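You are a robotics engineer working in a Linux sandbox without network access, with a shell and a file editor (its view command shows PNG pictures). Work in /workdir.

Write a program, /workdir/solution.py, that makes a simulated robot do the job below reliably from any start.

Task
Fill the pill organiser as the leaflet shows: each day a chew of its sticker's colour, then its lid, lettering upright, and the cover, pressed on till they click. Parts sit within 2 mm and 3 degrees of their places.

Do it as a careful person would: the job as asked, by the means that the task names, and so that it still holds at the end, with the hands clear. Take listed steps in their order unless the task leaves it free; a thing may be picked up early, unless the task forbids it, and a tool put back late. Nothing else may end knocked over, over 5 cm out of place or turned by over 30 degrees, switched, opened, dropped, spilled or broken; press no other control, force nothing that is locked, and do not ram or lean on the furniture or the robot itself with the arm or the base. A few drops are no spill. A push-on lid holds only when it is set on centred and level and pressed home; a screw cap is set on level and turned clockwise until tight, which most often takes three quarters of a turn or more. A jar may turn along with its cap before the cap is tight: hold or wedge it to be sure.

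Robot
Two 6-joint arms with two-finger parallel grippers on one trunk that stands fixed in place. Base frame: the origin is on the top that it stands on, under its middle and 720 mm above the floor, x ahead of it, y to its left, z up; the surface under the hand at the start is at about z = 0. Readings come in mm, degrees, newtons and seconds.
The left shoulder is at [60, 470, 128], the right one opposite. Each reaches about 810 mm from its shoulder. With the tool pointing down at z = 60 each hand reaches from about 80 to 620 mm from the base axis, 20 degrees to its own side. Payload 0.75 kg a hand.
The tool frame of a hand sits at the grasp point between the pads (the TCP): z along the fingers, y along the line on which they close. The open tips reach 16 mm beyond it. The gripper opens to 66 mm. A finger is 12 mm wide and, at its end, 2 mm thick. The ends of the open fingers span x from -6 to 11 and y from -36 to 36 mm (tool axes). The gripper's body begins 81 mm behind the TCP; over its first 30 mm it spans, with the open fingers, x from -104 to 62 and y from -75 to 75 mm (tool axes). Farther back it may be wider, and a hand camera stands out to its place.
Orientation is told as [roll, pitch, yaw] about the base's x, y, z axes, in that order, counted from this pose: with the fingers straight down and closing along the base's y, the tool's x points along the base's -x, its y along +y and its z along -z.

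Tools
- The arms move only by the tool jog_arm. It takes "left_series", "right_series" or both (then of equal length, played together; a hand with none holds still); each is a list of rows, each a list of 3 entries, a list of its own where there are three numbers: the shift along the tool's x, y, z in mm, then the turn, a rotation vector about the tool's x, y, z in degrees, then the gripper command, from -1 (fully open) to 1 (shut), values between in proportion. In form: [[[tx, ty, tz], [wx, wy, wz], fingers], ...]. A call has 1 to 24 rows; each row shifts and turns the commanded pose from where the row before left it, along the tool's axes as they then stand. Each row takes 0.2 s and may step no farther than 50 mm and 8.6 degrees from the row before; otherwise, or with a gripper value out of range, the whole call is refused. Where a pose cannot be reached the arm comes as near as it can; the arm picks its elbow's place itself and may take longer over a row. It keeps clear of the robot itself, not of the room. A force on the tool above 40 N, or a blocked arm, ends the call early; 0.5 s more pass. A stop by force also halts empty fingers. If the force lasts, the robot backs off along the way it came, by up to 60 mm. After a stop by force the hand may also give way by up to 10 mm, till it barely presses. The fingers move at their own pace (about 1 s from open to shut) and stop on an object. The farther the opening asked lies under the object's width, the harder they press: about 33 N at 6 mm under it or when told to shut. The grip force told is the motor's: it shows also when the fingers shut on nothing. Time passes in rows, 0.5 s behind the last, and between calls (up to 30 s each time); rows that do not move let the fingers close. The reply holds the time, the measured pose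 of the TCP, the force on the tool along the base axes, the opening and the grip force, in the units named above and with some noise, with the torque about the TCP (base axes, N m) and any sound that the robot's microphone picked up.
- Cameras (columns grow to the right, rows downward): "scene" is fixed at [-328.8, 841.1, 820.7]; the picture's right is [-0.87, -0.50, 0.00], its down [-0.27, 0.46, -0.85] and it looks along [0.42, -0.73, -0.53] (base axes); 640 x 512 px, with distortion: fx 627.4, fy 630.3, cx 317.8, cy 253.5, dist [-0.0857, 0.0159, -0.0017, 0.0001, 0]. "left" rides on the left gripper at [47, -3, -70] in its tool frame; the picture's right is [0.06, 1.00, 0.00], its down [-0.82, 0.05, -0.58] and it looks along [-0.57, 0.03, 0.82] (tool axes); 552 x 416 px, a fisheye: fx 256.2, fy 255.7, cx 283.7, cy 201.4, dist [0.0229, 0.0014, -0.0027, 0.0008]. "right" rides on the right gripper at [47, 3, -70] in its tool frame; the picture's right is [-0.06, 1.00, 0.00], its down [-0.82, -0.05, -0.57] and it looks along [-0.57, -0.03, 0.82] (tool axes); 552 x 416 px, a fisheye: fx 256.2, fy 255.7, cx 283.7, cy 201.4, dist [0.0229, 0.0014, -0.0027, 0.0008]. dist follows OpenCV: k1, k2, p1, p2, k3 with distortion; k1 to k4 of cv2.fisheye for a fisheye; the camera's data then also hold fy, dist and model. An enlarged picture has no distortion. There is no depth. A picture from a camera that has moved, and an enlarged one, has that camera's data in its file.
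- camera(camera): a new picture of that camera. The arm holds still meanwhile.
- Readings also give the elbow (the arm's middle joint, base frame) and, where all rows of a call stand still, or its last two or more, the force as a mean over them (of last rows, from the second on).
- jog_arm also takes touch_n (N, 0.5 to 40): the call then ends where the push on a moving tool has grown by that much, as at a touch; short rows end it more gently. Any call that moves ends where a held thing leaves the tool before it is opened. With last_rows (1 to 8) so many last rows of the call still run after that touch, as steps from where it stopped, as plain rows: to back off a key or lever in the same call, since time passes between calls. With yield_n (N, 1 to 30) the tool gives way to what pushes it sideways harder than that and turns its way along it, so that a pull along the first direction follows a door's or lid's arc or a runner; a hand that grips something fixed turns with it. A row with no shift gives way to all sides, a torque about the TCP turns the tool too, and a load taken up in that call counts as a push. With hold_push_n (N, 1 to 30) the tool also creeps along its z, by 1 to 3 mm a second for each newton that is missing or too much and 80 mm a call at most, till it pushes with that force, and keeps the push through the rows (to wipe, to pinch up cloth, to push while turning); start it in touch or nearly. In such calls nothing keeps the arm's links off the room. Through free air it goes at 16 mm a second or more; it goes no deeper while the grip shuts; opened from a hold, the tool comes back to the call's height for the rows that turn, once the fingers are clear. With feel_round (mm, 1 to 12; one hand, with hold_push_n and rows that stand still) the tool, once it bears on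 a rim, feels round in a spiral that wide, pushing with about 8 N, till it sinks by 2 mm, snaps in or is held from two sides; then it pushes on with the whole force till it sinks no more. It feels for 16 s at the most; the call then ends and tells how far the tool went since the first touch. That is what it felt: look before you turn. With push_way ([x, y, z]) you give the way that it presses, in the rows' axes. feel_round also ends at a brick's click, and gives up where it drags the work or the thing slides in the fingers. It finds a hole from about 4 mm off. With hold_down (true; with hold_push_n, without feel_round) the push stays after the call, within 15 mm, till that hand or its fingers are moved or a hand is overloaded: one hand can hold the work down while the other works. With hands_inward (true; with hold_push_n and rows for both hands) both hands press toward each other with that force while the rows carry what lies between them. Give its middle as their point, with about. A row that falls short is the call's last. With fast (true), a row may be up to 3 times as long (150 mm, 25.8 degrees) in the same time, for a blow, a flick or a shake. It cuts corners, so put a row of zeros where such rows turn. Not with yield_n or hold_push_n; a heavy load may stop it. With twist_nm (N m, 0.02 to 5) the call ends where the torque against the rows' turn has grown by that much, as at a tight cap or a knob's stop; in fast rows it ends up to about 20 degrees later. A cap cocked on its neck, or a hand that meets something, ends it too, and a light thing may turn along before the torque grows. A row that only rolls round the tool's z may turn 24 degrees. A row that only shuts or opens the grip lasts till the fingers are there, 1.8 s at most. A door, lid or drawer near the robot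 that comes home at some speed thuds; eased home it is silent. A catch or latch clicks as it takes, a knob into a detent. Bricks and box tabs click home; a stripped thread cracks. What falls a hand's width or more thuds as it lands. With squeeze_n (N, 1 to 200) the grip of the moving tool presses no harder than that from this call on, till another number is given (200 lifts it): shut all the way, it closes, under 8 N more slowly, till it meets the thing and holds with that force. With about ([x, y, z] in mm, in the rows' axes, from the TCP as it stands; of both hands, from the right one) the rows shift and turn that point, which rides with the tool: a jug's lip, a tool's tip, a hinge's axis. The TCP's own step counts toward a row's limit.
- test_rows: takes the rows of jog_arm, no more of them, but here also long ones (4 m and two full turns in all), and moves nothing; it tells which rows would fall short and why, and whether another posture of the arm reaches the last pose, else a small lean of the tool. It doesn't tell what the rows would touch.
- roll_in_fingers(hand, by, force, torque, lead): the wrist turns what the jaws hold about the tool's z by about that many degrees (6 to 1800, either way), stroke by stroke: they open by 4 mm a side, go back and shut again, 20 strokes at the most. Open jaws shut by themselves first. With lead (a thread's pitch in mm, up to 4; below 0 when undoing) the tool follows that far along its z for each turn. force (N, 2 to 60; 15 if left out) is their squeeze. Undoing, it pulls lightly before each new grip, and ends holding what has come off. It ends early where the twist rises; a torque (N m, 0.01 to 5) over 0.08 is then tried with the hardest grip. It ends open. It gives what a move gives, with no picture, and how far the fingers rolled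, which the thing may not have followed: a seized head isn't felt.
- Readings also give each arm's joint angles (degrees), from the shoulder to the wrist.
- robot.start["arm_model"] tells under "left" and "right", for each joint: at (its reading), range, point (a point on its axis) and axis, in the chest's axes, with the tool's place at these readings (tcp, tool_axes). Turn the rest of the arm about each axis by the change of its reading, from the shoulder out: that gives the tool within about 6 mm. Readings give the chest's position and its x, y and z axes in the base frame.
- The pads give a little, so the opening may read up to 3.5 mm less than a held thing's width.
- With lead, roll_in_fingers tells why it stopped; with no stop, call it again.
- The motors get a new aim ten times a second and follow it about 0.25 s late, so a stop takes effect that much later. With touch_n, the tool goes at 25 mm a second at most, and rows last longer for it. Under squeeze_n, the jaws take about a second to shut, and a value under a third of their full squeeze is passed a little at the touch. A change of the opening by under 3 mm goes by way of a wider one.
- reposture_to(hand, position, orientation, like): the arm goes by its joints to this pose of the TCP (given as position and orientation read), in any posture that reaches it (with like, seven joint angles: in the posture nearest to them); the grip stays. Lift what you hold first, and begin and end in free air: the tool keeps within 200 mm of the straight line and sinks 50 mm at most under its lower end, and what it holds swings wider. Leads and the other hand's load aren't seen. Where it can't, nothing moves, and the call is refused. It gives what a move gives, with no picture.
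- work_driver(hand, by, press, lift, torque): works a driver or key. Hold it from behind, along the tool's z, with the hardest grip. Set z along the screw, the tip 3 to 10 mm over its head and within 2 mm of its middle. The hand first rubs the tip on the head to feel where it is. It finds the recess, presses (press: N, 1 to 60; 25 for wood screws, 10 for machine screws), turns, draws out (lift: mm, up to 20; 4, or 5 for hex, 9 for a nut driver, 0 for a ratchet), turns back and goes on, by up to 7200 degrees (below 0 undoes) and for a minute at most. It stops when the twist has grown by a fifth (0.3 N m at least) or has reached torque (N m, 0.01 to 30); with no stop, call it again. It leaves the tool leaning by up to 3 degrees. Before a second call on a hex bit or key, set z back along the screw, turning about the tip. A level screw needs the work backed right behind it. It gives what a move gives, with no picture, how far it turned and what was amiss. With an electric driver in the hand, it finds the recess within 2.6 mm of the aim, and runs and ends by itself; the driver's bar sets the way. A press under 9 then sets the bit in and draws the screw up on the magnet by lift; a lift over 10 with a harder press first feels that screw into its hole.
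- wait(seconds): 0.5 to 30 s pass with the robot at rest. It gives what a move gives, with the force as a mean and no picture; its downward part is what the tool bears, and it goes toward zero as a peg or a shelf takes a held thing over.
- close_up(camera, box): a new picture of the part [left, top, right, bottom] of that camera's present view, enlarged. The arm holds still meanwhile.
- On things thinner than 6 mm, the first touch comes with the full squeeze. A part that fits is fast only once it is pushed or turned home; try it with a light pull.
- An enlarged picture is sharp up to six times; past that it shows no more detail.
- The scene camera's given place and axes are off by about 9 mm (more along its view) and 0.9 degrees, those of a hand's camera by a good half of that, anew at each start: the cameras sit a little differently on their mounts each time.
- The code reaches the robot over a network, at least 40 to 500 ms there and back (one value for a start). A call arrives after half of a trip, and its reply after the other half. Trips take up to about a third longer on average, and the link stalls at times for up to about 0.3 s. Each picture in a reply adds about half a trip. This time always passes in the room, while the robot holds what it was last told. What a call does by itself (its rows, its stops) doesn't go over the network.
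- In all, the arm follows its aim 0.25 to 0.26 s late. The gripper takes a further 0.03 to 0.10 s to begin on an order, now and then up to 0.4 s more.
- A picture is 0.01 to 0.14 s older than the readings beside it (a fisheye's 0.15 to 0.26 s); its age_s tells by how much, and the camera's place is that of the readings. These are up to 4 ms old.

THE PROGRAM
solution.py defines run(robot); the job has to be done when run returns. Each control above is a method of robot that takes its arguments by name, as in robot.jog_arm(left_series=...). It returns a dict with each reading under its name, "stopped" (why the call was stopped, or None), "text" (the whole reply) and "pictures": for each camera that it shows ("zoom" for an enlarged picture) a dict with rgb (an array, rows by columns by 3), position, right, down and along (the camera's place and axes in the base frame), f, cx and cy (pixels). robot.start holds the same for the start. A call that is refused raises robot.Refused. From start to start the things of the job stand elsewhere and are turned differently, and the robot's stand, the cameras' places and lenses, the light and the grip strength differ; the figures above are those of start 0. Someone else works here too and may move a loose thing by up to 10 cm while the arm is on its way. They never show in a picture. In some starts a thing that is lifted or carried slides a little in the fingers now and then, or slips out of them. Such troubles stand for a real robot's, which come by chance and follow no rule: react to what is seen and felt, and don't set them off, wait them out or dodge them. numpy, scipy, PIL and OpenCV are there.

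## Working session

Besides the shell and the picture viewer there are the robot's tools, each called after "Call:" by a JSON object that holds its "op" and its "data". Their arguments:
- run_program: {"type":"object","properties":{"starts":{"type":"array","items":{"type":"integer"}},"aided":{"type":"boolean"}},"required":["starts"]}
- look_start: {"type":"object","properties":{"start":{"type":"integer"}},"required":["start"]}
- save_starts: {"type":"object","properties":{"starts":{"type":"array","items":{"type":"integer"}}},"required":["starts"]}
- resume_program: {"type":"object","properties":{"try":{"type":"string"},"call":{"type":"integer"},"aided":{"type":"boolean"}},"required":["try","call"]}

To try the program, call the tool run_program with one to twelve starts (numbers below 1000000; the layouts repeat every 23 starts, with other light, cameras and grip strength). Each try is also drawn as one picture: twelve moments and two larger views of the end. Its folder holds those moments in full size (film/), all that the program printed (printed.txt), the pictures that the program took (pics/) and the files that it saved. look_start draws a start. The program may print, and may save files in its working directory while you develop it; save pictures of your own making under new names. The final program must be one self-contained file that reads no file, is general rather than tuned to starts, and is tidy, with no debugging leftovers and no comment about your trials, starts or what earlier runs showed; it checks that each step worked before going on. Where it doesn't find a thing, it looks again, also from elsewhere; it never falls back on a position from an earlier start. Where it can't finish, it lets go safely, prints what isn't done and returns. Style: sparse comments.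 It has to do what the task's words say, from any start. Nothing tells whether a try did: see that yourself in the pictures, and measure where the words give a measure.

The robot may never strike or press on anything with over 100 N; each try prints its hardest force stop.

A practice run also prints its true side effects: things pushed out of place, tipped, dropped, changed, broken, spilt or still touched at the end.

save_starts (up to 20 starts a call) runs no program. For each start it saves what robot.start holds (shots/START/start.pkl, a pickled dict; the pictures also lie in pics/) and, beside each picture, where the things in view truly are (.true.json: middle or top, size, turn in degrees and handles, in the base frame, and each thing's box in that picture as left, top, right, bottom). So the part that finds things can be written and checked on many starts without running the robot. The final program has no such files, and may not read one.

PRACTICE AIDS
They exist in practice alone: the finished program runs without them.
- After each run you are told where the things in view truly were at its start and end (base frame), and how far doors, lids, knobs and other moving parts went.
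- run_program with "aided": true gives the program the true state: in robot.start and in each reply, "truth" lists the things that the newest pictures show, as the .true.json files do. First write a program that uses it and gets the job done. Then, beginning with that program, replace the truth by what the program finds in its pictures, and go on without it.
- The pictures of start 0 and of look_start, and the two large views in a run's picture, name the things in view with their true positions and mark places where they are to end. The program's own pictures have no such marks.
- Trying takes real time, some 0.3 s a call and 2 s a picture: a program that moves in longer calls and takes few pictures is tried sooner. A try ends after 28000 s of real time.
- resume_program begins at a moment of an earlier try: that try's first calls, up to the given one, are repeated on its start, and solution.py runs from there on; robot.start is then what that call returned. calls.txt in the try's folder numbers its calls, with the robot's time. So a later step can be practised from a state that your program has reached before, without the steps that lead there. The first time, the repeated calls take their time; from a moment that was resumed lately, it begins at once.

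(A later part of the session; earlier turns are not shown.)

Call:
{"op": "run_program", "data": {"starts": [43,44,45,48,49,50,51,52,53,54,55,56]}}

```text
start 43: the program ran to its end; ended at 920 s after 572 calls; force stops 0; side effects: none; picture: runs/034_start43/film.png
truly, at the start (base frame, mm): calcium chew middle [115.0, -74.0, 7.0], turned -77.0 degrees; iron chew middle [329.0, 226.0, 7.0], turned 106.0 degrees; calcium chew middle [221.0, 5.0, 7.0], turned 101.0 degrees; zinc chew middle [228.0, 62.0, 7.0], turned 64.0 degrees; iron chew middle [403.0, 89.0, 7.0], turned 172.0 degrees; calcium chew middle [136.0, 81.0, 7.0], turned 175.0 degrees; zinc chew middle [278.0, 94.0, 7.0], turned 79.0 degrees; monday lid middle [407.0, -407.0, 8.0], turned 167.0 degrees; tuesday lid middle [292.0, -323.0, 8.0], turned 65.0 degrees; wednesday lid middle [169.0, -133.0, 8.0], turned 12.0 degrees; thursday lid middle [195.0, -218.0, 8.0], turned -90.0 degrees; friday lid middle [232.0, -63.0, 8.0], turned 1.0 degrees; saturday lid middle [155.0, -18.0, 8.0], turned -47.0 degrees; sunday lid middle [110.0, -334.0, 8.0], turned 4.0 degrees; organiser cover middle [442.0, -115.0, 13.0], turned -90.0 degrees; pill organiser middle [318.0, -90.0, 20.0], turned -90.0 degrees
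truly, at the end (base frame, mm): iron chew middle [332.0, -17.0, 16.0], turned 0.0 degrees; iron chew middle [331.0, -125.0, 16.0], turned 0.0 degrees; calcium chew middle [331.0, 19.0, 16.0], turned 179.0 degrees; zinc chew middle [331.0, -197.0, 16.0], turned 90.0 degrees; monday lid middle [331.0, 18.0, 37.0], turned -90.0 degrees; tuesday lid middle [331.0, -18.0, 37.0], turned -90.0 degrees; wednesday lid middle [331.0, -54.0, 37.0], turned -90.0 degrees; thursday lid middle [331.0, -90.0, 37.0], turned -90.0 degrees; friday lid middle [331.0, -126.0, 37.0], turned -90.0 degrees; saturday lid middle [331.0, -162.0, 37.0], turned -90.0 degrees; sunday lid middle [331.0, -198.0, 37.0], turned -90.0 degrees; organiser cover middle [331.0, -90.0, 35.0], turned 90.0 degrees; lane divider middle [377.0, 443.0, 30.0], turned -90.0 degrees; price ticket middle [230.0, 392.0, 29.0], turned -90.0 degrees; lane divider middle [377.0, 407.0, 30.0], turned -90.0 degrees; lane divider middle [377.0, 479.0, 30.0], turned -90.0 degrees
[572] The organiser is filled and closed.
i0:1.1/0.2 c0:0.8/0.2 i1:0.9/0.4 c1:1.0/0.0 i2:0.4/0.5 c2:0.2/0.3 i3:0.8/0.1 c3:0.7/0.2 i4:1.2/0.1 c4:0.9/0.0 i5:0.8/0.0 c5:0.7/0.9 i6:0.3/0.2 c6:0.4/0.3 left 0 calls 573 clock 919.8 real 1271 MB 478

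start 44: the program ran to its end; ended at 1044 s after 545 calls; force stops 0; side effects: none; picture: runs/034_start44/film.png
truly, at the start (base frame, mm): calcium chew middle [30.0, 186.0, 7.0], turned 38.0 degrees; iron chew middle [164.0, 135.0, 7.0], turned 33.0 degrees; calcium chew middle [236.0, 182.0, 7.0], turned -70.0 degrees; zinc chew middle [368.0, 55.0, 7.0], turned -121.0 degrees; iron chew middle [222.0, 246.0, 7.0], turned 173.0 degrees; calcium chew middle [144.0, -59.0, 7.0], turned -115.0 degrees; zinc chew middle [200.0, 289.0, 7.0], turned -41.0 degrees; monday lid middle [328.0, -483.0, 8.0], turned 33.0 degrees; tuesday lid middle [531.0, -305.0, 8.0], turned -59.0 degrees; wednesday lid middle [318.0, -243.0, 8.0], turned -7.0 degrees; thursday lid middle [159.0, -120.0, 8.0], turned -133.0 degrees; friday lid middle [134.0, 71.0, 8.0], turned -69.0 degrees; saturday lid middle [195.0, -247.0, 8.0], turned -68.0 degrees; sunday lid middle [50.0, -290.0, 8.0], turned 99.0 degrees; organiser cover middle [414.0, -107.0, 13.0], turned -104.0 degrees; pill organiser middle [268.0, -40.0, 20.0], turned -90.0 degrees
truly, at the end (base frame, mm): calcium chew middle [281.0, -111.0, 16.0], turned 0.0 degrees; iron chew middle [281.0, -76.0, 16.0], turned 180.0 degrees; calcium chew middle [282.0, 69.0, 16.0], turned 89.0 degrees; zinc chew middle [281.0, -147.0, 16.0], turned -179.0 degrees; calcium chew middle [281.0, -4.0, 16.0], turned -1.0 degrees; zinc chew middle [282.0, -39.0, 16.0], turned -180.0 degrees; monday lid middle [281.0, 68.0, 37.0], turned -90.0 degrees; tuesday lid middle [281.0, 32.0, 37.0], turned -90.0 degrees; wednesday lid middle [281.0, -4.0, 37.0], turned -90.0 degrees; thursday lid middle [281.0,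 -40.0, 37.0], turned -90.0 degrees; friday lid middle [281.0, -76.0, 37.0], turned -90.0 degrees; saturday lid middle [281.0, -112.0, 37.0], turned -90.0 degrees; sunday lid middle [281.0, -148.0, 37.0], turned -90.0 degrees; organiser cover middle [281.0, -40.0, 35.0], turned -90.0 degrees; lane divider middle [327.0, 421.0, 30.0], turned -90.0 degrees; divider holder middle [327.0, 475.0, 10.0], turned -90.0 degrees
[371] Trying again: the right arm was stopped: stopped in row 10 (right hand): the arm was blocked (upper arm on something outside); the commanded pose is now the measure
[545] The organiser is filled and closed.
i0:0.8/0.2 c0:0.7/0.1 i1:1.0/0.7 c1:0.7/0.5 i2:0.5/0.1 c2:0.6/0.2 i3:1.0/0.3 c3:1.0/0.1 i4:0.8/0.0 c4:0.9/0.1 i5:0.9/0.2 c5:0.7/0.3 i6:0.5/0.6 c6:0.5/0.6 left 0 calls 546 clock 1043.5 real 1332 MB 474

start 45: the program ran to its end; ended at 797 s after 474 calls; force stops 0; side effects: none; picture: runs/034_start45/film.png
truly, at the start (base frame, mm): calcium chew middle [85.0, 9.0, 7.0], turned 26.0 degrees; iron chew middle [306.0, 260.0, 7.0], turned 24.0 degrees; calcium chew middle [56.0, 244.0, 7.0], turned -13.0 degrees; zinc chew middle [124.0, -32.0, 7.0], turned 119.0 degrees; iron chew middle [130.0, 22.0, 7.0], turned 152.0 degrees; calcium chew middle [157.0, 133.0, 7.0], turned -64.0 degrees; zinc chew middle [319.0, 126.0, 7.0], turned -32.0 degrees; monday lid middle [146.0, -298.0, 8.0], turned 127.0 degrees; tuesday lid middle [93.0, -141.0, 8.0], turned -179.0 degrees; wednesday lid middle [326.0, -356.0, 8.0], turned 26.0 degrees; thursday lid middle [159.0, -142.0, 8.0], turned -80.0 degrees; friday lid middle [384.0, -442.0, 8.0], turned -15.0 degrees; saturday lid middle [279.0, -453.0, 8.0], turned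 -108.0 degrees; sunday lid middle [393.0, -183.0, 8.0], turned -76.0 degrees; organiser cover middle [392.0, 8.0, 13.0], turned -91.0 degrees; lane divider middle [327.0, 457.0, 30.0], turned -90.0 degrees
truly, at the end (base frame, mm): iron chew middle [280.0, 34.0, 16.0], turned -90.0 degrees; calcium chew middle [280.0, 69.0, 16.0], turned 0.0 degrees; zinc chew middle [282.0, -39.0, 16.0], turned 180.0 degrees; monday lid middle [280.0, 69.0, 37.0], turned -90.0 degrees; tuesday lid middle [280.0, 33.0, 37.0], turned -90.0 degrees; wednesday lid middle [280.0, -3.0, 37.0], turned -89.0 degrees; thursday lid middle [280.0, -39.0, 37.0], turned -90.0 degrees; friday lid middle [281.0, -75.0, 37.0], turned -90.0 degrees; saturday lid middle [281.0, -111.0, 37.0], turned -89.0 degrees; sunday lid middle [281.0, -147.0, 37.0], turned -90.0 degrees; organiser cover middle [280.0, -39.0, 35.0], turned 90.0 degrees; lane divider middle [327.0, 421.0, 30.0], turned -90.0 degrees; lane divider middle [327.0, 457.0, 30.0], turned -90.0 degrees; lane divider middle [327.0, 493.0, 30.0], turned -90.0 degrees; price ticket middle [180.0, 442.0, 29.0], turned -90.0 degrees; lane divider middle [327.0, 529.0, 30.0], turned -90.0 degrees
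[474] The organiser is filled and closed.
i0:0.3/0.0 c0:0.2/0.3 i1:0.3/0.1 c1:0.5/0.1 i2:0.5/0.3 c2:0.3/0.2 i3:0.8/0.2 c3:0.9/0.2 i4:0.2/1.0 c4:0.5/0.2 i5:0.0/0.1 c5:0.3/0.0 i6:0.2/0.2 c6:0.5/0.3 left 0 calls 475 clock 797.1 real 1208 MB 458

start 48: the program ran to its end; ended at 901 s after 564 calls; force stops 0; side effects: none; picture: runs/034_start48/film.png
truly, at the start (base frame, mm): calcium chew middle [246.0, 137.0, 7.0], turned -3.0 degrees; iron chew middle [294.0, 158.0, 7.0], turned -96.0 degrees; calcium chew middle [308.0, 197.0, 7.0], turned 26.0 degrees; zinc chew middle [339.0, 330.0, 7.0], turned 6.0 degrees; iron chew middle [236.0, -122.0, 7.0], turned -12.0 degrees; calcium chew middle [514.0, -148.0, 7.0], turned -178.0 degrees; zinc chew middle [185.0, 18.0, 7.0], turned -40.0 degrees; monday lid middle [367.0, -299.0, 8.0], turned 111.0 degrees; tuesday lid middle [402.0, -482.0, 8.0], turned 71.0 degrees; wednesday lid middle [455.0, -291.0, 8.0], turned -171.0 degrees; thursday lid middle [352.0, -405.0, 8.0], turned -37.0 degrees; friday lid middle [120.0, -287.0, 8.0], turned -179.0 degrees; saturday lid middle [186.0, -157.0, 8.0], turned -91.0 degrees; sunday lid middle [90.0, -170.0, 8.0], turned -12.0 degrees; organiser cover middle [426.0, -88.0, 13.0], turned -91.0 degrees; pill organiser middle [318.0, -40.0, 20.0], turned -90.0 degrees
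truly, at the end (base frame, mm): zinc chew middle [331.0, -39.0, 16.0], turned 180.0 degrees; iron chew middle [331.0, -76.0, 16.0], turned 90.0 degrees; calcium chew middle [331.0, -112.0, 16.0], turned 90.0 degrees; monday lid middle [331.0, 69.0, 37.0], turned -90.0 degrees; tuesday lid middle [331.0, 32.0, 37.0], turned -90.0 degrees; wednesday lid middle [331.0, -4.0, 37.0], turned -90.0 degrees; thursday lid middle [331.0, -40.0, 37.0], turned -90.0 degrees; friday lid middle [331.0, -76.0, 37.0], turned -90.0 degrees; saturday lid middle [331.0, -111.0, 37.0], turned -90.0 degrees; sunday lid middle [331.0, -148.0, 37.0], turned -90.0 degrees; organiser cover middle [331.0, -40.0, 35.0], turned 90.0 degrees; price ticket middle [230.0, 442.0, 29.0], turned -90.0 degrees; lane divider middle [377.0, 421.0, 30.0], turned -90.0 degrees; lane divider middle [377.0, 457.0, 30.0], turned -90.0 degrees; price ticket middle [230.0, 354.0, 29.0], turned -90.0 degrees; lane divider middle [377.0, 493.0, 30.0], turned -90.0 degrees
[564] The organiser is filled and closed.
i0:0.3/0.1 c0:0.6/0.7 i1:0.7/0.1 c1:1.1/0.0 i2:0.6/0.6 c2:0.5/1.1 i3:0.4/0.1 c3:0.2/0.3 i4:1.5/0.0 i4:0.7/0.1 c4:0.9/0.1 i5:0.2/0.0 c5:0.1/0.1 i6:1.1/0.3 c6:0.9/0.2 left 0 calls 565 clock 900.8 real 1280 MB 471

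start 49: the program ran to its end; ended at 1093 s after 597 calls; force stops 0; side effects: none; picture: runs/034_start49/film.png
truly, at the start (base frame, mm): calcium chew middle [474.0, 76.0, 7.0], turned -106.0 degrees; iron chew middle [278.0, 166.0, 7.0], turned 156.0 degrees; calcium chew middle [282.0, 105.0, 7.0], turned 42.0 degrees; zinc chew middle [195.0, 193.0, 7.0], turned 18.0 degrees; iron chew middle [118.0, 1.0, 7.0], turned 18.0 degrees; calcium chew middle [504.0, 22.0, 7.0], turned -105.0 degrees; zinc chew middle [208.0, -129.0, 7.0], turned 134.0 degrees; monday lid middle [287.0, -445.0, 8.0], turned 38.0 degrees; tuesday lid middle [278.0, -355.0, 8.0], turned 165.0 degrees; wednesday lid middle [153.0, -63.0, 8.0], turned 161.0 degrees; thursday lid middle [376.0, -288.0, 8.0], turned 21.0 degrees; friday lid middle [382.0, -420.0, 8.0], turned -81.0 degrees; saturday lid middle [518.0, -270.0, 8.0], turned -88.0 degrees; sunday lid middle [195.0, -190.0, 8.0], turned -145.0 degrees; organiser cover middle [433.0, -96.0, 13.0], turned -95.0 degrees; pill organiser middle [318.0, -90.0, 20.0], turned -90.0 degrees
truly, at the end (base frame, mm): iron chew middle [331.0, -18.0, 16.0], turned 0.0 degrees; zinc chew middle [331.0, -197.0, 16.0], turned -89.0 degrees; monday lid middle [331.0, 18.0, 37.0], turned -90.0 degrees; tuesday lid middle [331.0, -18.0, 37.0], turned -90.0 degrees; wednesday lid middle [331.0, -54.0, 37.0], turned -90.0 degrees; thursday lid middle [331.0, -90.0, 37.0], turned -90.0 degrees; friday lid middle [331.0, -126.0, 37.0], turned -90.0 degrees; saturday lid middle [331.0, -162.0, 37.0], turned -90.0 degrees; sunday lid middle [331.0, -198.0, 37.0], turned -90.0 degrees; organiser cover middle [331.0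, -90.0, 35.0], turned -90.0 degrees; price ticket middle [230.0, 392.0, 29.0], turned -90.0 degrees; lane divider middle [377.0, 443.0, 30.0], turned -90.0 degrees; lane divider middle [377.0, 407.0, 30.0], turned -90.0 degrees; lane divider middle [377.0, 479.0, 30.0], turned -90.0 degrees; lane divider middle [377.0, 371.0, 30.0], turned -90.0 degrees; ticket holder middle [230.0, 392.0, 8.0], turned -90.0 degrees
[597] The organiser is filled and closed.
i0:0.0/0.1 c0:0.3/0.2 i1:0.1/0.9 c1:4.8/0.2 i1:0.7/0.1 i1:0.5/0.0 c1:0.2/0.2 i2:0.7/0.3 c2:0.7/0.4 i3:0.2/0.4 c3:0.5/0.2 i4:1.2/0.4 c4:1.4/0.5 i5:0.3/0.0 c5:0.1/0.4 i6:0.5/0.7 c6:0.8/0.9 left 0 calls 598 clock 1092.4 real 1380 MB 464

start 50: the program ran to its end; ended at 933 s after 622 calls; force stops 0; side effects: week cover is still touched; picture: runs/034_start50/film.png
truly, at the start (base frame, mm): calcium chew middle [514.0, -114.0, 7.0], turned 87.0 degrees; iron chew middle [329.0, 243.0, 7.0], turned 84.0 degrees; calcium chew middle [133.0, 218.0, 7.0], turned 46.0 degrees; zinc chew middle [98.0, 8.0, 7.0], turned 39.0 degrees; iron chew middle [516.0, 91.0, 7.0], turned 157.0 degrees; calcium chew middle [362.0, 113.0, 7.0], turned -111.0 degrees; zinc chew middle [373.0, 232.0, 7.0], turned 35.0 degrees; monday lid middle [313.0, -416.0, 8.0], turned 71.0 degrees; tuesday lid middle [57.0, -342.0, 8.0], turned -156.0 degrees; wednesday lid middle [464.0, -286.0, 8.0], turned 86.0 degrees; thursday lid middle [427.0, -473.0, 8.0], turned 118.0 degrees; friday lid middle [210.0, -48.0, 8.0], turned -156.0 degrees; saturday lid middle [345.0, -299.0, 8.0], turned -173.0 degrees; sunday lid middle [191.0, -310.0, 8.0], turned -132.0 degrees; organiser cover middle [435.0, -68.0,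 13.0], turned -84.0 degrees; pill organiser middle [318.0, -90.0, 20.0], turned -90.0 degrees
truly, at the end (base frame, mm): zinc chew middle [332.0, -199.0, 16.0], turned -179.0 degrees; monday lid middle [331.0, 17.0, 37.0], turned -90.0 degrees; tuesday lid middle [331.0, -19.0, 37.0], turned -90.0 degrees; wednesday lid middle [331.0, -55.0, 37.0], turned -90.0 degrees; thursday lid middle [331.0, -91.0, 37.0], turned -90.0 degrees; friday lid middle [331.0, -127.0, 37.0], turned -90.0 degrees; saturday lid middle [331.0, -163.0, 37.0], turned -90.0 degrees; sunday lid middle [331.0, -199.0, 37.0], turned -90.0 degrees; organiser cover middle [332.0, -50.0, 47.0], turned -90.0 degrees; pill organiser middle [319.0, -91.0, 20.0], turned -90.0 degrees; price ticket middle [230.0, 392.0, 29.0], turned -90.0 degrees; lane divider middle [377.0, 407.0, 30.0], turned -90.0 degrees; lane divider middle [377.0, 443.0, 30.0], turned -90.0 degrees; price ticket middle [230.0, 480.0, 29.0], turned -90.0 degrees; lane divider middle [377.0, 371.0, 30.0], turned -90.0 degrees; lane divider middle [377.0, 479.0, 30.0], turned -90.0 degrees
[622] Trying again: the clear cover did not click
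[622] Trying again: there is no room to put the clear cover down
[622] Trying again: there is no room to put the clear cover down
[622] Trying again: there is no room to put the clear cover down
[622] Trying again: there is no room to put the clear cover down
[622] Trying again: there is no room to put the clear cover down
job.work()
    ~~~~~~~~^^
  File "solution.py", line 2104, in work
    try: _work(s)
         ~~~~~^^^
  File "solution.py", line 1964, in work
    self.recover()
    ~~~~~~~~~~~~^^
  File "solution.py", line 2066, in _recover
    if NREC[0]>MAXREC: raise KeyboardInterrupt('too many troubles')
                       ^^^^^^^^^^^^^^^^^^^^^^^^^^^^^^^^^^^^^^^^^^^^
KeyboardInterrupt: too many troubles

i0:0.4/0.1 c0:0.2/0.1 i1:0.7/0.4 c1:1.0/0.5 i2:0.3/0.2 c2:0.0/0.3 i3:0.3/0.6 c3:0.2/0.5 i4:0.7/0.5 c4:0.9/0.6 i5:1.5/0.0 i5:0.8/0.9 c5:0.8/1.0 i6:1.0/0.1 c6:0.9/0.7 left 1 calls 623 clock 932.8 real 1417 MB 461

start 51: the program ran to its end; ended at 1121 s after 650 calls; force stops 0; side effects: none; picture: runs/034_start51/film.png
truly, at the start (base frame, mm): calcium chew middle [250.0, 147.0, 7.0], turned -35.0 degrees; iron chew middle [162.0, 39.0, 7.0], turned 28.0 degrees; calcium chew middle [350.0, 143.0, 7.0], turned -3.0 degrees; zinc chew middle [331.0, 233.0, 7.0], turned 1.0 degrees; iron chew middle [141.0, 102.0, 7.0], turned -106.0 degrees; calcium chew middle [251.0, -161.0, 7.0], turned -175.0 degrees; zinc chew middle [385.0, 41.0, 7.0], turned 74.0 degrees; monday lid middle [410.0, -471.0, 8.0], turned -52.0 degrees; tuesday lid middle [406.0, -537.0, 8.0], turned -92.0 degrees; wednesday lid middle [429.0, -182.0, 8.0], turned 92.0 degrees; thursday lid middle [441.0, -120.0, 8.0], turned -81.0 degrees; friday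 lid middle [274.0, -377.0, 8.0], turned 103.0 degrees; saturday lid middle [318.0, -448.0, 8.0], turned 35.0 degrees; sunday lid middle [440.0, -244.0, 8.0], turned 99.0 degrees; organiser cover middle [161.0, -140.0, 13.0], turned 91.0 degrees; pill organiser middle [318.0, -140.0, 20.0], turned -90.0 degrees
truly, at the end (base frame, mm): calcium chew middle [331.0, -211.0, 16.0], turned 0.0 degrees; zinc chew middle [330.0, -247.0, 16.0], turned 91.0 degrees; iron chew middle [331.0, -176.0, 16.0], turned 179.0 degrees; monday lid middle [331.0, -32.0, 37.0], turned -90.0 degrees; tuesday lid middle [331.0, -68.0, 37.0], turned -90.0 degrees; wednesday lid middle [331.0, -104.0, 37.0], turned -90.0 degrees; thursday lid middle [331.0, -140.0, 37.0], turned -90.0 degrees; friday lid middle [331.0, -176.0, 37.0], turned -90.0 degrees; saturday lid middle [331.0, -212.0, 37.0], turned -90.0 degrees; sunday lid middle [331.0, -248.0, 37.0], turned -90.0 degrees; organiser cover middle [331.0, -140.0, 35.0], turned 90.0 degrees; price ticket middle [230.0, 430.0, 29.0], turned -90.0 degrees; lane divider middle [377.0, 429.0, 30.0], turned -90.0 degrees; lane divider middle [377.0, 393.0, 30.0], turned -90.0 degrees; price ticket middle [230.0, 342.0, 29.0], turned -90.0 degrees; lane divider middle [377.0, 357.0, 30.0], turned -90.0 degrees
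[650] The organiser is filled and closed.
i0:0.6/0.4 c0:0.8/0.1 i1:0.4/0.1 c1:0.7/0.2 i2:1.2/0.2 c2:0.9/0.1 i3:2.1/1.4 c3:2.2/1.4 i3:2.2/2.0 i3:0.4/0.2 c3:0.4/0.4 i4:0.6/0.3 c4:0.5/0.7 i5:1.1/0.3 c5:0.9/0.2 i6:1.0/0.5 c6:1.2/0.4 left 0 calls 651 clock 1120.9 real 1476 MB 523

start 52: the program ran to its end; ended at 1057 s after 637 calls; force stops 0; side effects: none; picture: runs/034_start52/film.png
truly, at the start (base frame, mm): calcium chew middle [388.0, 91.0, 7.0], turned 165.0 degrees; iron chew middle [144.0, -17.0, 7.0], turned 88.0 degrees; calcium chew middle [463.0, 87.0, 7.0], turned 34.0 degrees; zinc chew middle [166.0, 263.0, 7.0], turned 71.0 degrees; iron chew middle [325.0, 134.0, 7.0], turned 43.0 degrees; calcium chew middle [421.0, 130.0, 7.0], turned 47.0 degrees; zinc chew middle [415.0, 174.0, 7.0], turned 154.0 degrees; monday lid middle [55.0, -215.0, 8.0], turned -59.0 degrees; tuesday lid middle [386.0, -530.0, 8.0], turned -49.0 degrees; wednesday lid middle [196.0, -103.0, 8.0], turned 176.0 degrees; thursday lid middle [354.0, -258.0, 8.0], turned 110.0 degrees; friday lid middle [294.0, -366.0, 8.0], turned 21.0 degrees; saturday lid middle [563.0, -359.0, 8.0], turned 1.0 degrees; sunday lid middle [193.0, -198.0, 8.0], turned -150.0 degrees; organiser cover middle [448.0, -83.0, 13.0], turned -90.0 degrees; pill organiser middle [318.0, -90.0, 20.0], turned -90.0 degrees
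truly, at the end (base frame, mm): calcium chew middle [329.0, -56.0, 16.0], turned -179.0 degrees; iron chew middle [329.0, -127.0, 16.0], turned -180.0 degrees; calcium chew middle [329.0, -163.0, 16.0], turned 90.0 degrees; zinc chew middle [329.0, -198.0, 16.0], turned -89.0 degrees; iron chew middle [329.0, -20.0, 16.0], turned 90.0 degrees; zinc chew middle [330.0, -90.0, 16.0], turned 0.0 degrees; monday lid middle [329.0, 17.0, 37.0], turned -90.0 degrees; tuesday lid middle [329.0, -19.0, 37.0], turned -90.0 degrees; wednesday lid middle [329.0, -55.0, 37.0], turned -90.0 degrees; thursday lid middle [329.0, -91.0, 37.0], turned -90.0 degrees; friday lid middle [329.0, -127.0, 37.0], turned -90.0 degrees; saturday lid middle [329.0, -163.0, 37.0], turned -90.0 degrees; sunday lid middle [329.0, -199.0, 38.0], turned -90.0 degrees; organiser cover middle [329.0, -91.0, 36.0], turned -90.0 degrees; lane divider middle [377.0, 407.0, 30.0], turned -90.0 degrees; lane divider middle [377.0, 443.0, 30.0], turned -90.0 degrees
[637] The organiser is filled and closed.
i0:0.6/0.3 c0:0.3/0.5 i1:0.6/0.1 c1:0.9/0.4 i2:0.6/0.5 c2:0.8/0.2 i3:1.0/0.1 c3:0.8/0.4 i4:0.6/0.7 c4:0.6/0.2 i5:1.3/0.5 i5:0.4/0.2 c5:0.3/0.2 i6:0.4/0.0 c6:0.5/0.8 left 0 calls 638 clock 1056.5 real 1454 MB 499

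start 53: the program ran to its end; ended at 1062 s after 616 calls; force stops 0; side effects: none; picture: runs/034_start53/film.png
truly, at the start (base frame, mm): calcium chew middle [380.0, 68.0, 7.0], turned 1.0 degrees; iron chew middle [180.0, -50.0, 7.0], turned -69.0 degrees; calcium chew middle [259.0, 42.0, 7.0], turned 169.0 degrees; zinc chew middle [218.0, -41.0, 7.0], turned -96.0 degrees; iron chew middle [460.0, 56.0, 7.0], turned 36.0 degrees; calcium chew middle [196.0, -242.0, 7.0], turned 178.0 degrees; zinc chew middle [303.0, 27.0, 7.0], turned 180.0 degrees; monday lid middle [215.0, -408.0, 8.0], turned -22.0 degrees; tuesday lid middle [196.0, -140.0, 8.0], turned -168.0 degrees; wednesday lid middle [330.0, -399.0, 8.0], turned -47.0 degrees; thursday lid middle [260.0, -510.0, 8.0], turned -113.0 degrees; friday lid middle [480.0, -511.0, 8.0], turned 43.0 degrees; saturday lid middle [130.0, -175.0, 8.0], turned -161.0 degrees; sunday lid middle [338.0, -521.0, 8.0], turned 56.0 degrees; organiser cover middle [416.0, -206.0, 13.0], turned -93.0 degrees; price ticket middle [230.0, 204.0, 29.0], turned -90.0 degrees
truly, at the end (base frame, mm): monday lid middle [331.0, -82.0, 37.0], turned -90.0 degrees; tuesday lid middle [331.0, -118.0, 37.0], turned -90.0 degrees; wednesday lid middle [331.0, -154.0, 37.0], turned -90.0 degrees; thursday lid middle [331.0, -190.0, 37.0], turned -90.0 degrees; friday lid middle [331.0, -226.0, 37.0], turned -90.0 degrees; saturday lid middle [331.0, -262.0, 37.0], turned -90.0 degrees; sunday lid middle [331.0, -298.0, 37.0], turned -90.0 degrees; organiser cover middle [331.0, -190.0, 35.0], turned 90.0 degrees; price ticket middle [230.0, 380.0, 29.0], turned -90.0 degrees; lane divider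 middle [377.0, 379.0, 30.0], turned -90.0 degrees; lane divider middle [377.0, 343.0, 30.0], turned -90.0 degrees; lane divider middle [377.0, 307.0, 30.0], turned -90.0 degrees; price ticket middle [230.0, 292.0, 29.0], turned -90.0 degrees; display stand middle [316.0, 560.0, 37.0], turned -90.0 degrees; divider holder middle [377.0, 325.0, 10.0], turned -90.0 degrees; lane divider middle [377.0, 271.0, 30.0], turned -90.0 degrees
[543] Trying again: the clear cover is not where it was
[616] The organiser is filled and closed.
i0:0.3/0.5 c0:0.6/0.4 i1:0.7/0.2 c1:1.1/0.0 i2:1.0/0.5 c2:0.8/0.5 i3:0.3/0.4 c3:0.5/0.2 i4:0.7/0.3 c4:0.7/0.6 i5:1.2/0.2 c5:0.8/0.2 i6:0.5/0.3 c6:1.3/0.2 left 0 calls 617 clock 1062.2 real 1452 MB 527

start 54: the program ran to its end; ended at 949 s after 539 calls; force stops 3, the hardest at 40 N; side effects: week cover is still touched; picture: runs/034_start54/film.png
truly, at the start (base frame, mm): calcium chew middle [230.0, -111.0, 7.0], turned -171.0 degrees; iron chew middle [312.0, 162.0, 7.0], turned 37.0 degrees; calcium chew middle [388.0, 117.0, 7.0], turned 177.0 degrees; zinc chew middle [367.0, 230.0, 7.0], turned 111.0 degrees; iron chew middle [278.0, 325.0, 7.0], turned -101.0 degrees; calcium chew middle [314.0, 276.0, 7.0], turned 58.0 degrees; zinc chew middle [505.0, 290.0, 7.0], turned -150.0 degrees; monday lid middle [126.0, -293.0, 8.0], turned -13.0 degrees; tuesday lid middle [476.0, -279.0, 8.0], turned 75.0 degrees; wednesday lid middle [369.0, -417.0, 8.0], turned -24.0 degrees; thursday lid middle [497.0, -208.0, 8.0], turned 139.0 degrees; friday lid middle [142.0, -160.0, 8.0], turned 8.0 degrees; saturday lid middle [258.0, -304.0, 8.0], turned 30.0 degrees; sunday lid middle [224.0, -162.0,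 8.0], turned 4.0 degrees; organiser cover middle [469.0, 1.0, 13.0], turned -79.0 degrees; pill organiser middle [318.0, -40.0, 20.0], turned -90.0 degrees
truly, at the end (base frame, mm): zinc chew middle [319.0, -146.0, 16.0], turned -180.0 degrees; monday lid middle [330.0, 69.0, 38.0], turned -90.0 degrees; tuesday lid middle [329.0, 33.0, 37.0], turned -90.0 degrees; wednesday lid middle [329.0, -3.0, 37.0], turned -90.0 degrees; thursday lid middle [329.0, -39.0, 37.0], turned -90.0 degrees; friday lid middle [329.0, -75.0, 37.0], turned -90.0 degrees; saturday lid middle [329.0, -111.0, 38.0], turned -89.0 degrees; sunday lid middle [232.0, -127.0, 17.0], turned -101.0 degrees; organiser cover middle [101.0, 28.0, 45.0], turned 162.0 degrees; pill organiser middle [317.0, -39.0, 20.0], turned -90.0 degrees; price ticket middle [230.0, 354.0, 29.0], turned -90.0 degrees; price ticket middle [230.0, 442.0, 29.0], turned -90.0 degrees; ticket holder middle [230.0, 442.0, 8.0], turned -90.0 degrees
[523] Trying again: the clear cover did not click
[525] Trying again: the left arm was stopped: stopped in row 21 (left hand): the arm was blocked; the commanded pose is now the measured one
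[528] Trying again: the left arm was stopped: stopped in row 3 (left hand): the force on the tool passed its limit at 40 N (the readings are from after the stop); the com
[531] Trying again: the left arm was stopped: stopped in row 3 (left hand): the force on the tool passed its limit at 40 N (the readings are from after the stop); the com
[535] Trying again: the left arm was stopped: stopped in row 2 (left hand): the force on the tool passed its limit at 40 N (the readings are from after the stop); the com
[539] Trying again: the left arm was stopped: stopped in row 3 (left hand): the arm was blocked; the commanded pose is now the measured one
job.work()
    ~~~~~~~~^^
  File "solution.py", line 2104, in work
    try: _work(s)
         ~~~~~^^^
  File "solution.py", line 1964, in work
    self.recover()
    ~~~~~~~~~~~~^^
  File "solution.py", line 2066, in _recover
    if NREC[0]>MAXREC: raise KeyboardInterrupt('too many troubles')
                       ^^^^^^^^^^^^^^^^^^^^^^^^^^^^^^^^^^^^^^^^^^^^
KeyboardInterrupt: too many troubles

i0:0.8/0.2 c0:1.1/0.4 i1:0.7/0.8 c1:0.6/0.0 i2:0.7/0.3 c2:0.5/0.4 i3:0.9/0.0 c3:0.9/0.1 i4:0.8/0.5 c4:1.1/0.3 i5:0.7/0.2 c5:0.4/0.1 i6:0.8/0.2 c6:0.4/0.1 left 1 calls 540 clock 949.1 real 1438 MB 495

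start 55: the program ran to its end; ended at 1055 s after 578 calls; force stops 0; side effects: none; picture: runs/034_start55/film.png
truly, at the start (base frame, mm): calcium chew middle [224.0, 197.0, 7.0], turned -154.0 degrees; iron chew middle [246.0, 102.0, 7.0], turned 116.0 degrees; calcium chew middle [190.0, -102.0, 7.0], turned -95.0 degrees; zinc chew middle [412.0, 180.0, 7.0], turned -151.0 degrees; iron chew middle [146.0, 180.0, 7.0], turned 135.0 degrees; calcium chew middle [231.0, -46.0, 7.0], turned 152.0 degrees; zinc chew middle [372.0, 97.0, 7.0], turned 92.0 degrees; monday lid middle [200.0, -313.0, 8.0], turned -123.0 degrees; tuesday lid middle [375.0, -488.0, 8.0], turned 127.0 degrees; wednesday lid middle [117.0, -229.0, 8.0], turned 169.0 degrees; thursday lid middle [297.0, -392.0, 8.0], turned 106.0 degrees; friday lid middle [219.0, -211.0, 8.0], turned -90.0 degrees; saturday lid middle [459.0, -362.0, 8.0], turned 57.0 degrees; sunday lid middle [347.0, -301.0, 8.0], turned -73.0 degrees; organiser cover middle [448.0, -29.0, 13.0], turned -95.0 degrees; pill organiser middle [318.0, -90.0, 20.0], turned -90.0 degrees
truly, at the end (base frame, mm): zinc chew middle [331.0, -197.0, 16.0], turned -90.0 degrees; monday lid middle [331.0, 18.0, 37.0], turned -90.0 degrees; tuesday lid middle [331.0, -18.0, 37.0], turned -90.0 degrees; wednesday lid middle [331.0, -54.0, 37.0], turned -90.0 degrees; thursday lid middle [331.0, -90.0, 37.0], turned -90.0 degrees; friday lid middle [331.0, -126.0, 37.0], turned -90.0 degrees; saturday lid middle [330.0, -162.0, 37.0], turned -90.0 degrees; sunday lid middle [330.0, -198.0, 37.0], turned -90.0 degrees; organiser cover middle [331.0, -90.0, 35.0], turned 90.0 degrees; price ticket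 middle [230.0, 392.0, 29.0], turned -90.0 degrees; lane divider middle [377.0, 443.0, 30.0], turned -90.0 degrees; lane divider middle [377.0, 407.0, 30.0], turned -90.0 degrees; price ticket middle [230.0, 480.0, 29.0], turned -90.0 degrees; lane divider middle [377.0, 479.0, 30.0], turned -90.0 degrees; lane divider middle [377.0, 371.0, 30.0], turned -90.0 degrees; ticket holder middle [230.0, 392.0, 8.0], turned -90.0 degrees
[366] Trying again: the Monday lid is not where it was
[578] The organiser is filled and closed.
i0:0.6/0.1 c0:0.8/0.4 i1:1.0/0.5 c1:1.1/0.2 i2:0.8/0.2 c2:0.5/0.2 i3:1.2/0.4 i3:0.7/0.1 c3:0.9/0.1 i4:0.2/0.2 c4:0.2/0.0 i5:1.0/0.6 c5:0.7/0.1 i6:0.5/0.6 c6:0.8/0.7 left 0 calls 579 clock 1054.5 real 1386 MB 440

start 56: the program ran to its end; ended at 502 s after 245 calls; force stops 2, the hardest at 47 N; side effects: none; picture: runs/034_start56/film.png
truly, at the start (base frame, mm): calcium chew middle [85.0, 24.0, 7.0], turned -144.0 degrees; iron chew middle [343.0, 165.0, 7.0], turned 122.0 degrees; calcium chew middle [436.0, 190.0, 7.0], turned 79.0 degrees; zinc chew middle [99.0, 127.0, 7.0], turned -49.0 degrees; iron chew middle [341.0, 248.0, 7.0], turned -61.0 degrees; calcium chew middle [93.0, 220.0, 7.0], turned 116.0 degrees; zinc chew middle [140.0, 40.0, 7.0], turned -52.0 degrees; monday lid middle [439.0, -386.0, 8.0], turned 56.0 degrees; tuesday lid middle [307.0, -487.0, 8.0], turned 9.0 degrees; wednesday lid middle [37.0, -98.0, 8.0], turned -116.0 degrees; thursday lid middle [124.0, -43.0, 8.0], turned -157.0 degrees; friday lid middle [172.0, -321.0, 8.0], turned 172.0 degrees; saturday lid middle [138.0, -149.0, 8.0], turned 163.0 degrees; sunday lid middle [351.0, -280.0, 8.0], turned -169.0 degrees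; organiser cover middle [433.0, -32.0, 13.0], turned -92.0 degrees; pill organiser middle [268.0, -40.0, 20.0], turned -90.0 degrees
truly, at the end (base frame, mm): calcium chew middle [85.0, 24.0, 7.0], turned -144.0 degrees; iron chew middle [343.0, 165.0, 7.0], turned 122.0 degrees; calcium chew middle [436.0, 190.0, 7.0], turned 79.0 degrees; zinc chew middle [99.0, 127.0, 7.0], turned -49.0 degrees; iron chew middle [341.0, 248.0, 7.0], turned -61.0 degrees; calcium chew middle [93.0, 220.0, 7.0], turned 116.0 degrees; zinc chew middle [140.0, 40.0, 7.0], turned -52.0 degrees; monday lid middle [439.0, -386.0, 8.0], turned 56.0 degrees; tuesday lid middle [307.0, -487.0, 8.0], turned 9.0 degrees; wednesday lid middle [37.0, -98.0, 8.0], turned -116.0 degrees; thursday lid middle [124.0, -43.0, 8.0], turned -157.0 degrees; friday lid middle [172.0, -321.0, 8.0], turned 172.0 degrees; saturday lid middle [138.0, -149.0, 8.0], turned 163.0 degrees; sunday lid middle [351.0, -280.0, 8.0], turned -169.0 degrees; organiser cover middle [433.0, -32.0, 13.0], turned -92.0 degrees; lane divider middle [327.0, 421.0, 30.0], turned -90.0 degrees
[60] Trying again: the left arm was stopped: stopped in row 3 (left hand): the force on the tool passed its limit at 47 N (the readings are from after the stop); the com
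[76] Trying again: the left arm was stopped: stopped in row 3 (left hand): the force on the tool passed its limit at 40 N (the readings are from after the stop); the com
[243] Stopped: the chew could not be put in its place
[245] Not done: Monday's chew; Tuesday's chew; Wednesday's chew; Thursday's chew; Friday's chew; Saturday's chew; Sunday's chew; Monday's lid; Tuesday's lid
 left 15 calls 246 clock 502.4 real 791 MB 453
```

```bash
cd /workdir && echo == 50; awk '/PLAN clear/{f=1} f' runs/034_start50/trace.txt | cut -c1-170 | head -40; grep SURVEY runs/034_start50/trace.txt | grep -o "('clear cover[^)]*)"; echo == 54;  awk '/PLAN clear/{f=1} f' runs/034_start54/trace.txt | cut -c1-170 | head -50; grep SURVEY runs/034_start54/trace.txt | grep -o "('clear cover[^)]*)"
```

```text
== 50
[580] PLAN clear cover right (np.False_, 0) [436. -68.  96.] -> [337.3 -90.2  23.   90.2]
[585]   measure clear cover 0.90 280 [ 9.1  8.9 -2.2 -0.   0.4  0.1]
[587]   measure clear cover 0.71 203 [ 0.6 -0.2  0.7 -0.  -0.6 -0.1]
[588]   settle 1.21
[591]   settle 0.6
[592]   fingers 0.0 gap 54.6 moved [-0.1 -0.4  0.1  0.  -0.   0. ] elbow 54
[592]   grip clear cover 54.6 [-0.2  0.   0.8  0.   0.4  0. ]
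[594]   measure clear cover 0.79 216 [ 1.1 -0.2  0.8  0.3 -0.3  0.1]
[596]   org True 0.86 174 [-0.   0.  -0.1  0.   0.1 -0. ]
[596]   on seat [ 0.2  0.8 28.9 -0.7  0.2  0.4]
[598]   org True 0.88 171 [ 0.   0.  -0.1  0.   0.2  0. ]
[598]   on seat [-0.8  0.1 26.8 -0.4 -0.2 -0.1]
[599]   settle 0.65
[603]   org True 0.84 151 [ 0.  -0.  -0.1  0.1  0.1 -0. ]
[603]   on seat [-5.1 -0.5 14.7  0.5  1.3  0.1]
[605]   org True 0.83 157 [ 0.   0.  -0.1 -0.   0.2  0. ]
[605]   on seat [-1.7 -0.5 21.9  0.   0.5  0.2]
[609]   settle 0.89
[611]   EVENT None stopped in row 3 (right hand): it sank and bears again, or is held from two sides; the commanded pose is now the measured one
[613]   org True 0.81 157 [-0.   0.  -0.1  0.   0.1 -0. ]
[613]   on seat [-1.5  0.6 24.6  0.2  0.4  0. ]
[615]   org True 0.90 147 [-0.  -0.  -0.1  0.   0.  -0. ]
[615]   on seat [ 1.4  1.3 22.7  0.   0.2 -0.1]
[619]   settle 0.62
[622] PRINT Trying again: the clear cover did not click
[622]   REFUSED right clock: 932.8 left_position: [295.3, 424.8, 245.8] left_orientation: [0.8, 0.1, -0.5] left_contact_force: [0.0, -0.1, 0.1
[622]   REFUSED right clock: 932.8 left_position: [295.3, 424.8, 245.8] left_orientation: [0.8, 0.1, -0.5] left_contact_force: [0.0, -0.1, 0.1
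[622]   REFUSED right clock: 932.8 left_position: [295.3, 424.8, 245.8] left_orientation: [0.8, 0.1, -0.5] left_contact_force: [0.0, -0.1, 0.1
[622]   REFUSED right clock: 932.8 left_position: [295.3, 424.8, 245.8] left_orientation: [0.8, 0.1, -0.5] left_contact_force: [0.0, -0.1, 0.1
[622]   REFUSED right clock: 932.8 left_position: [295.3, 424.8, 245.8] left_orientation: [0.8, 0.1, -0.5] left_contact_force: [0.0, -0.1, 0.1
[622]   REFUSED right clock: 932.8 left_position: [295.3, 424.8, 245.8] left_orientation: [0.8, 0.1, -0.5] left_contact_force: [0.0, -0.1, 0.1
[622]   REFUSED right clock: 932.8 left_position: [295.3, 424.8, 245.8] left_orientation: [0.8, 0.1, -0.5] left_contact_force: [0.0, -0.1, 0.1
[622]   REFUSED right clock: 932.8 left_position: [295.3, 424.8, 245.8] left_orientation: [0.8, 0.1, -0.5] left_contact_force: [0.0, -0.1, 0.1
[622]   REFUSED right clock: 932.8 left_position: [295.3, 424.8, 245.8] left_orientation: [0.8, 0.1, -0.5] left_contact_force: [0.0, -0.1, 0.1
[622]   REFUSED right clock: 932.8 left_position: [295.3, 424.8, 245.8] left_orientation: [0.8, 0.1, -0.5] left_contact_force: [0.0, -0.1, 0.1
[622]   REFUSED right clock: 932.8 left_position: [295.3, 424.8, 245.8] left_orientation: [0.8, 0.1, -0.5] left_contact_force: [0.0, -0.1, 0.1
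[622]   REFUSED right clock: 932.8 left_position: [295.3, 424.8, 245.8] left_orientation: [0.8, 0.1, -0.5] left_contact_force: [0.0, -0.1, 0.1
[622]   REFUSED right clock: 932.8 left_position: [295.3, 424.8, 245.8] left_orientation: [0.8, 0.1, -0.5] left_contact_force: [0.0, -0.1, 0.1
[622]   REFUSED right clock: 932.8 left_position: [295.3, 424.8, 245.8] left_orientation: [0.8, 0.1, -0.5] left_contact_force: [0.0, -0.1, 0.1
[622]   REFUSED right clock: 932.8 left_position: [295.3, 424.8, 245.8] left_orientation: [0.8, 0.1, -0.5] left_contact_force: [0.0, -0.1, 0.1
('clear cover', 436, -68, 1.12)
== 54
[470] PLAN clear cover left (np.False_, 22) [464.  -4. 102.] -> [330.  -43.8  23.   89.4]
[476]   measure clear cover 0.93 296 [ 1.4 -5.5 -2.2 -0.2  0.3 -1.9]
[478]   measure clear cover 0.87 262 [ 1.9 -0.2  0.7 -0.1  0.2 -0. ]
[480]   settle 0.92
[491]   settle 0.89
[492]   fingers 0.0 gap 54.8 moved [-0.1  0.4 -0.3 -0.1 -0.1  0.1] elbow 56
[492]   grip clear cover 54.8 [-0.4  0.  -0.3  0.   1.3  0. ]
[494]   measure clear cover 0.90 251 [2.6 0.2 1.  0.9 0.8 0. ]
[496]   org True 0.79 223 [ 0.   0.   0.1 -0.1 -0.   0. ]
[496]   on seat [-0.4  4.  25.8 -0.5 -0.1 -0.4]
[498]   org True 0.89 248 [-0.  -0.  -0.2  0.1  0.2 -0. ]
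[498]   on seat [ 0.4 -2.4 30.  -0.7  0.7  0.1]
[502]   settle 0.73
[504]   EVENT None stopped in row 3 (left hand): it sank and bears again, or is held from two sides; the commanded pose is now the measured one
[506]   org True 0.87 195 [ 0. -0.  0. -0. -0.  0.]
[506]   on seat [ 0.4  0.3 23.3  0.1 -0.3 -0. ]
[508]   org True 0.87 191 [ 0. -0.  0. -0.  0.  0.]
[508]   on seat [ 0.6  0.8 23.7  0.3 -0.3 -0.2]
[509]   settle 0.82
[513]   org True 0.91 202 [ 0.   0.1  0.1 -0.1  0.   0. ]
[513]   on seat [ 3.9  1.  17.5  0.4 -2.2 -0.1]
[515]   org True 0.89 206 [-0.1 -0.1 -0.2  0.2  0.1 -0.1]
[515]   on seat [ 3.4  0.3 18.1  0.6 -0.9 -0.8]
[520]   settle 0.86
[522]   EVENT pop stopped in row 3 (left hand): it sank and bears again, or is held from two sides; the commanded pose is now the measured one
[523] PRINT Trying again: the clear cover did not click
[525]   EVENT pop, pop stopped in row 21 (left hand): the arm was blocked; the commanded pose is now the measured one
[525] PRINT Trying again: the left arm was stopped: stopped in row 21 (left hand): the arm was blocked; the commanded pose is now the measured one
[528]   EVENT None stopped in row 3 (left hand): the force on the tool passed its limit at 40 N (the readings are from after the stop); the commanded
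[528] PRINT Trying again: the left arm was stopped: stopped in row 3 (left hand): the force on the tool passed its limit at 40 N (the readings are from after the stop); t
[531]   EVENT None stopped in row 3 (left hand): the force on the tool passed its limit at 40 N (the readings are from after the stop); the commanded
[531] PRINT Trying again: the left arm was stopped: stopped in row 3 (left hand): the force on the tool passed its limit at 40 N (the readings are from after the stop); t
[535]   EVENT None stopped in row 2 (left hand): the force on the tool passed its limit at 40 N (the readings are from after the stop); the commanded
[535] PRINT Trying again: the left arm was stopped: stopped in row 2 (left hand): the force on the tool passed its limit at 40 N (the readings are from after the stop); t
[539]   EVENT None stopped in row 3 (left hand): the arm was blocked; the commanded pose is now the measured one
[539] PRINT Trying again: the left arm was stopped: stopped in row 3 (left hand): the arm was blocked; the commanded pose is now the measured one
('clear cover', 464, -4, 1.03)
```

```bash
cd /workdir && echo == 56; cut -c1-200 runs/034_start56/trace.txt | head -60; echo == 44; grep -E "^\[(35[5-9]|36[0-9]|37[0-9])\]" runs/034_start44/trace.txt | cut -c1-200
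```

```text
== 56
[0] TOUR 1
[5]   FINGERS right 1.0 [-2.1  2.7  0.7 -0.1 -0.3 -0.5]
[28]   FINGERS left 0.74 [-3.1 -7.5  4.9 -0.  -0.1 -0.3]
[32]   FINGERS left 0.74 [-3.1 -7.5  4.9 -0.  -0.1 -0.3]
[36]   FINGERS left 0.74 [-3.1 -7.5  4.9 -0.  -0.1 -0.3]
[40]   FINGERS left 0.74 [-3.1 -7.5  4.9 -0.  -0.1 -0.3]
[44]   FINGERS left 0.74 [-3.1 -7.5  4.9 -0.  -0.1 -0.3]
[48]   FINGERS left 0.74 [-3.1 -7.5  4.9 -0.  -0.1 -0.3]
[48]   org True 0.71 727 [ 0.  -0.   0.1  0.2 -0.  -0.1]
[48]   org True 0.97 936 [ 0.   0.1  1.8 -1.2 -1.3 -0.1]
[48]   org True 0.91 579 [ 0.3 -0.1 -0.1  0.1  1.  -0.1]
[48]   org True 0.93 452 [-0.1 -0.3 -1.  -0.2  0.6  0.1]
[48]   org True 0.84 691 [ 1.6  2.9 -5.   0.1  0.9  0.1]
[48]   org True 0.82 221 [ 0.5 -1.   1.5  0.  -0.4 -0.1]
[48]   org True 1.00 40 [-0.4  0.3  0.4 -0.1 -0.  -0.1]
[48]   org True 0.69 703 [ 0.1  0.1  0.5  0.2 -0.1 -0. ]
[48]   org True 0.54 567 [-0.3 -0.6 -4.   0.3 -0.   0. ]
[48]   org True 0.55 426 [ 0.2 -2.1 -3.3 -0.   0.6  0.2]
[48]   org True 0.83 669 [-0.3  1.4 -0.2  0.1 -0.3 -0. ]
[48]   org True 0.92 869 [-0.6 -1.8 -1.7  0.1  0.1 -0. ]
[48]   org True 0.78 655 [ 0.5 -3.6 -3.7 -0.1  0.6  0.2]
[48] SURVEY [269.1 -42.8   0.    0.    0.   -0.2] ['pink', 'brown', 'pink', 'green', 'brown', 'pink', 'green'] [('Tuesday lid', 306, -490, 0.59), ('Sunday lid', 350, -282, 0.59), ('brown chew', 345, 1
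[48] PLAN pink chew left (np.False_, 0) [ 94.6 217.4  26.6] -> [281.4  65.2   9.   89.8]
[53]   measure pink chew 0.95 118 [ 1.2 -0.1 -2.9 -0.5  0.8 -0.5]
[55]   measure pink chew 0.98 122 [-0.2 -2.1  0.  -0.2 -0.   0.2]
[60]   EVENT None stopped in row 3 (left hand): the force on the tool passed its limit at 47 N (the readings are from after the stop); the commanded
[60] PRINT Trying again: the left arm was stopped: stopped in row 3 (left hand): the force on the tool passed its limit at 47 N (the readings are from after the stop); the commanded pose is now the me
[63] PLAN pink chew left (np.False_, 0) [438.5 185.2  78.7] -> [281.8  64.8   9.   89.8]
[68]   measure pink chew 1.00 124 [-0.3  1.5  1.  -0.4  0.1  0.4]
[70]   measure pink chew 1.00 124 [ 0.3 -2.9  0.6 -0.4  0.2  0.5]
[71]   settle 1.02
[76]   EVENT None stopped in row 3 (left hand): the force on the tool passed its limit at 40 N (the readings are from after the stop); the commanded
[76] PRINT Trying again: the left arm was stopped: stopped in row 3 (left hand): the force on the tool passed its limit at 40 N (the readings are from after the stop); the commanded pose is now the me
[79] PLAN pink chew left (np.False_, 0) [ 443.6  191.7 -101.3] -> [281.7  64.9   9.   89.8]
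[83]   MOVED pink chew True [ 443.   180.7 -100.3]
[83] PLAN pink chew left (np.False_, 0) [443.  180.7  79.7] -> [281.7  64.9   9.   89.8]
[87]   MOVED pink chew True [444.5 191.4  80.5]
[87] PLAN pink chew left (np.False_, 0) [444.5 191.4 -99.5] -> [281.7  64.9   9.   89.8]
[91]   MOVED pink chew True [ 443.2  180.6 -100.3]
[91] PLAN pink chew left (np.False_, 0) [443.2 180.6  79.7] -> [281.7  64.9   9.   89.8]
[95]   MOVED pink chew True [444.2 191.6  78.7]
[95] PLAN pink chew left (np.False_, 0) [ 444.2  191.6 -101.3] -> [281.7  64.9   9.   89.8]
[99]   MOVED pink chew True [ 443.1  180.7 -101.3]
[99] PLAN pink chew left (np.False_, 0) [443.1 180.7  78.7] -> [281.7  64.9   9.   89.8]
[103]   MOVED pink chew True [444.9 191.5  78.7]
[103] PLAN pink chew left (np.False_, 0) [ 444.9  191.5 -101.3] -> [281.7  64.9   9.   89.8]
[107]   MOVED pink chew True [ 442.7  180.4 -101.3]
[107] PLAN pink chew left (np.False_, 0) [442.7 180.4  78.7] -> [281.7  64.9   9.   89.8]
[111]   MOVED pink chew True [444.6 191.4  78.7]
[111] PLAN pink chew left (np.False_, 0) [ 444.6  191.4 -101.3] -> [281.7  64.9   9.   89.8]
[115]   MOVED pink chew True [ 443.   180.9 -101.3]
[115] PLAN pink chew left (np.False_, 0) [443.  180.9  78.7] -> [281.7  64.9   9.   89.8]
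[119]   MOVED pink chew True [444.5 191.3  80. ]
[119] PLAN pink chew left (np.False_, 0) [ 444.5  191.3 -100. ] -> [281.7  64.9   9.   89.8]
[123]   MOVED pink chew True [ 443.2  180.4 -101.3]
[123] PLAN pink chew left (np.False_, 0) [443.2 180.4  78.7] -> [281.7  64.9   9.   89.8]
[127]   MOVED pink chew True [444.7 191.1  78.7]
[127] PLAN pink chew left (np.False_, 0) [ 444.7  191.1 -101.3] -> [281.7  64.9   9.   89.8]
[131]   MOVED pink chew True [ 443.2  180.6 -101.3]
[131] PLAN pink chew left (np.False_, 0) [443.2 180.6  78.7] -> [281.7  64.9   9.   89.8]
== 44
[356]   MOVED Wednesday lid False [ 316.7 -242.5   -6.3]
[356] TOUR 2
[371]   EVENT None stopped in row 10 (right hand): the arm was blocked (upper arm on something outside); the commanded pose is now the measured one
[371] PRINT Trying again: the right arm was stopped: stopped in row 10 (right hand): the arm was blocked (upper arm on something outside); the commanded pose is now the measured one
[372] PLAN Wednesday lid right (np.False_, 0) [ 360.8 -304.4  -11.3] -> [278.5  -3.1  29.  -89.9]
[377]   measure Wednesday lid 0.92 169 [-0.1  0.7  0.6 -0.3  0.1  0.3]
[379]   measure Wednesday lid 0.93 170 [-0.3 -0.2  0.   0.1  0.  -0.1]
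```

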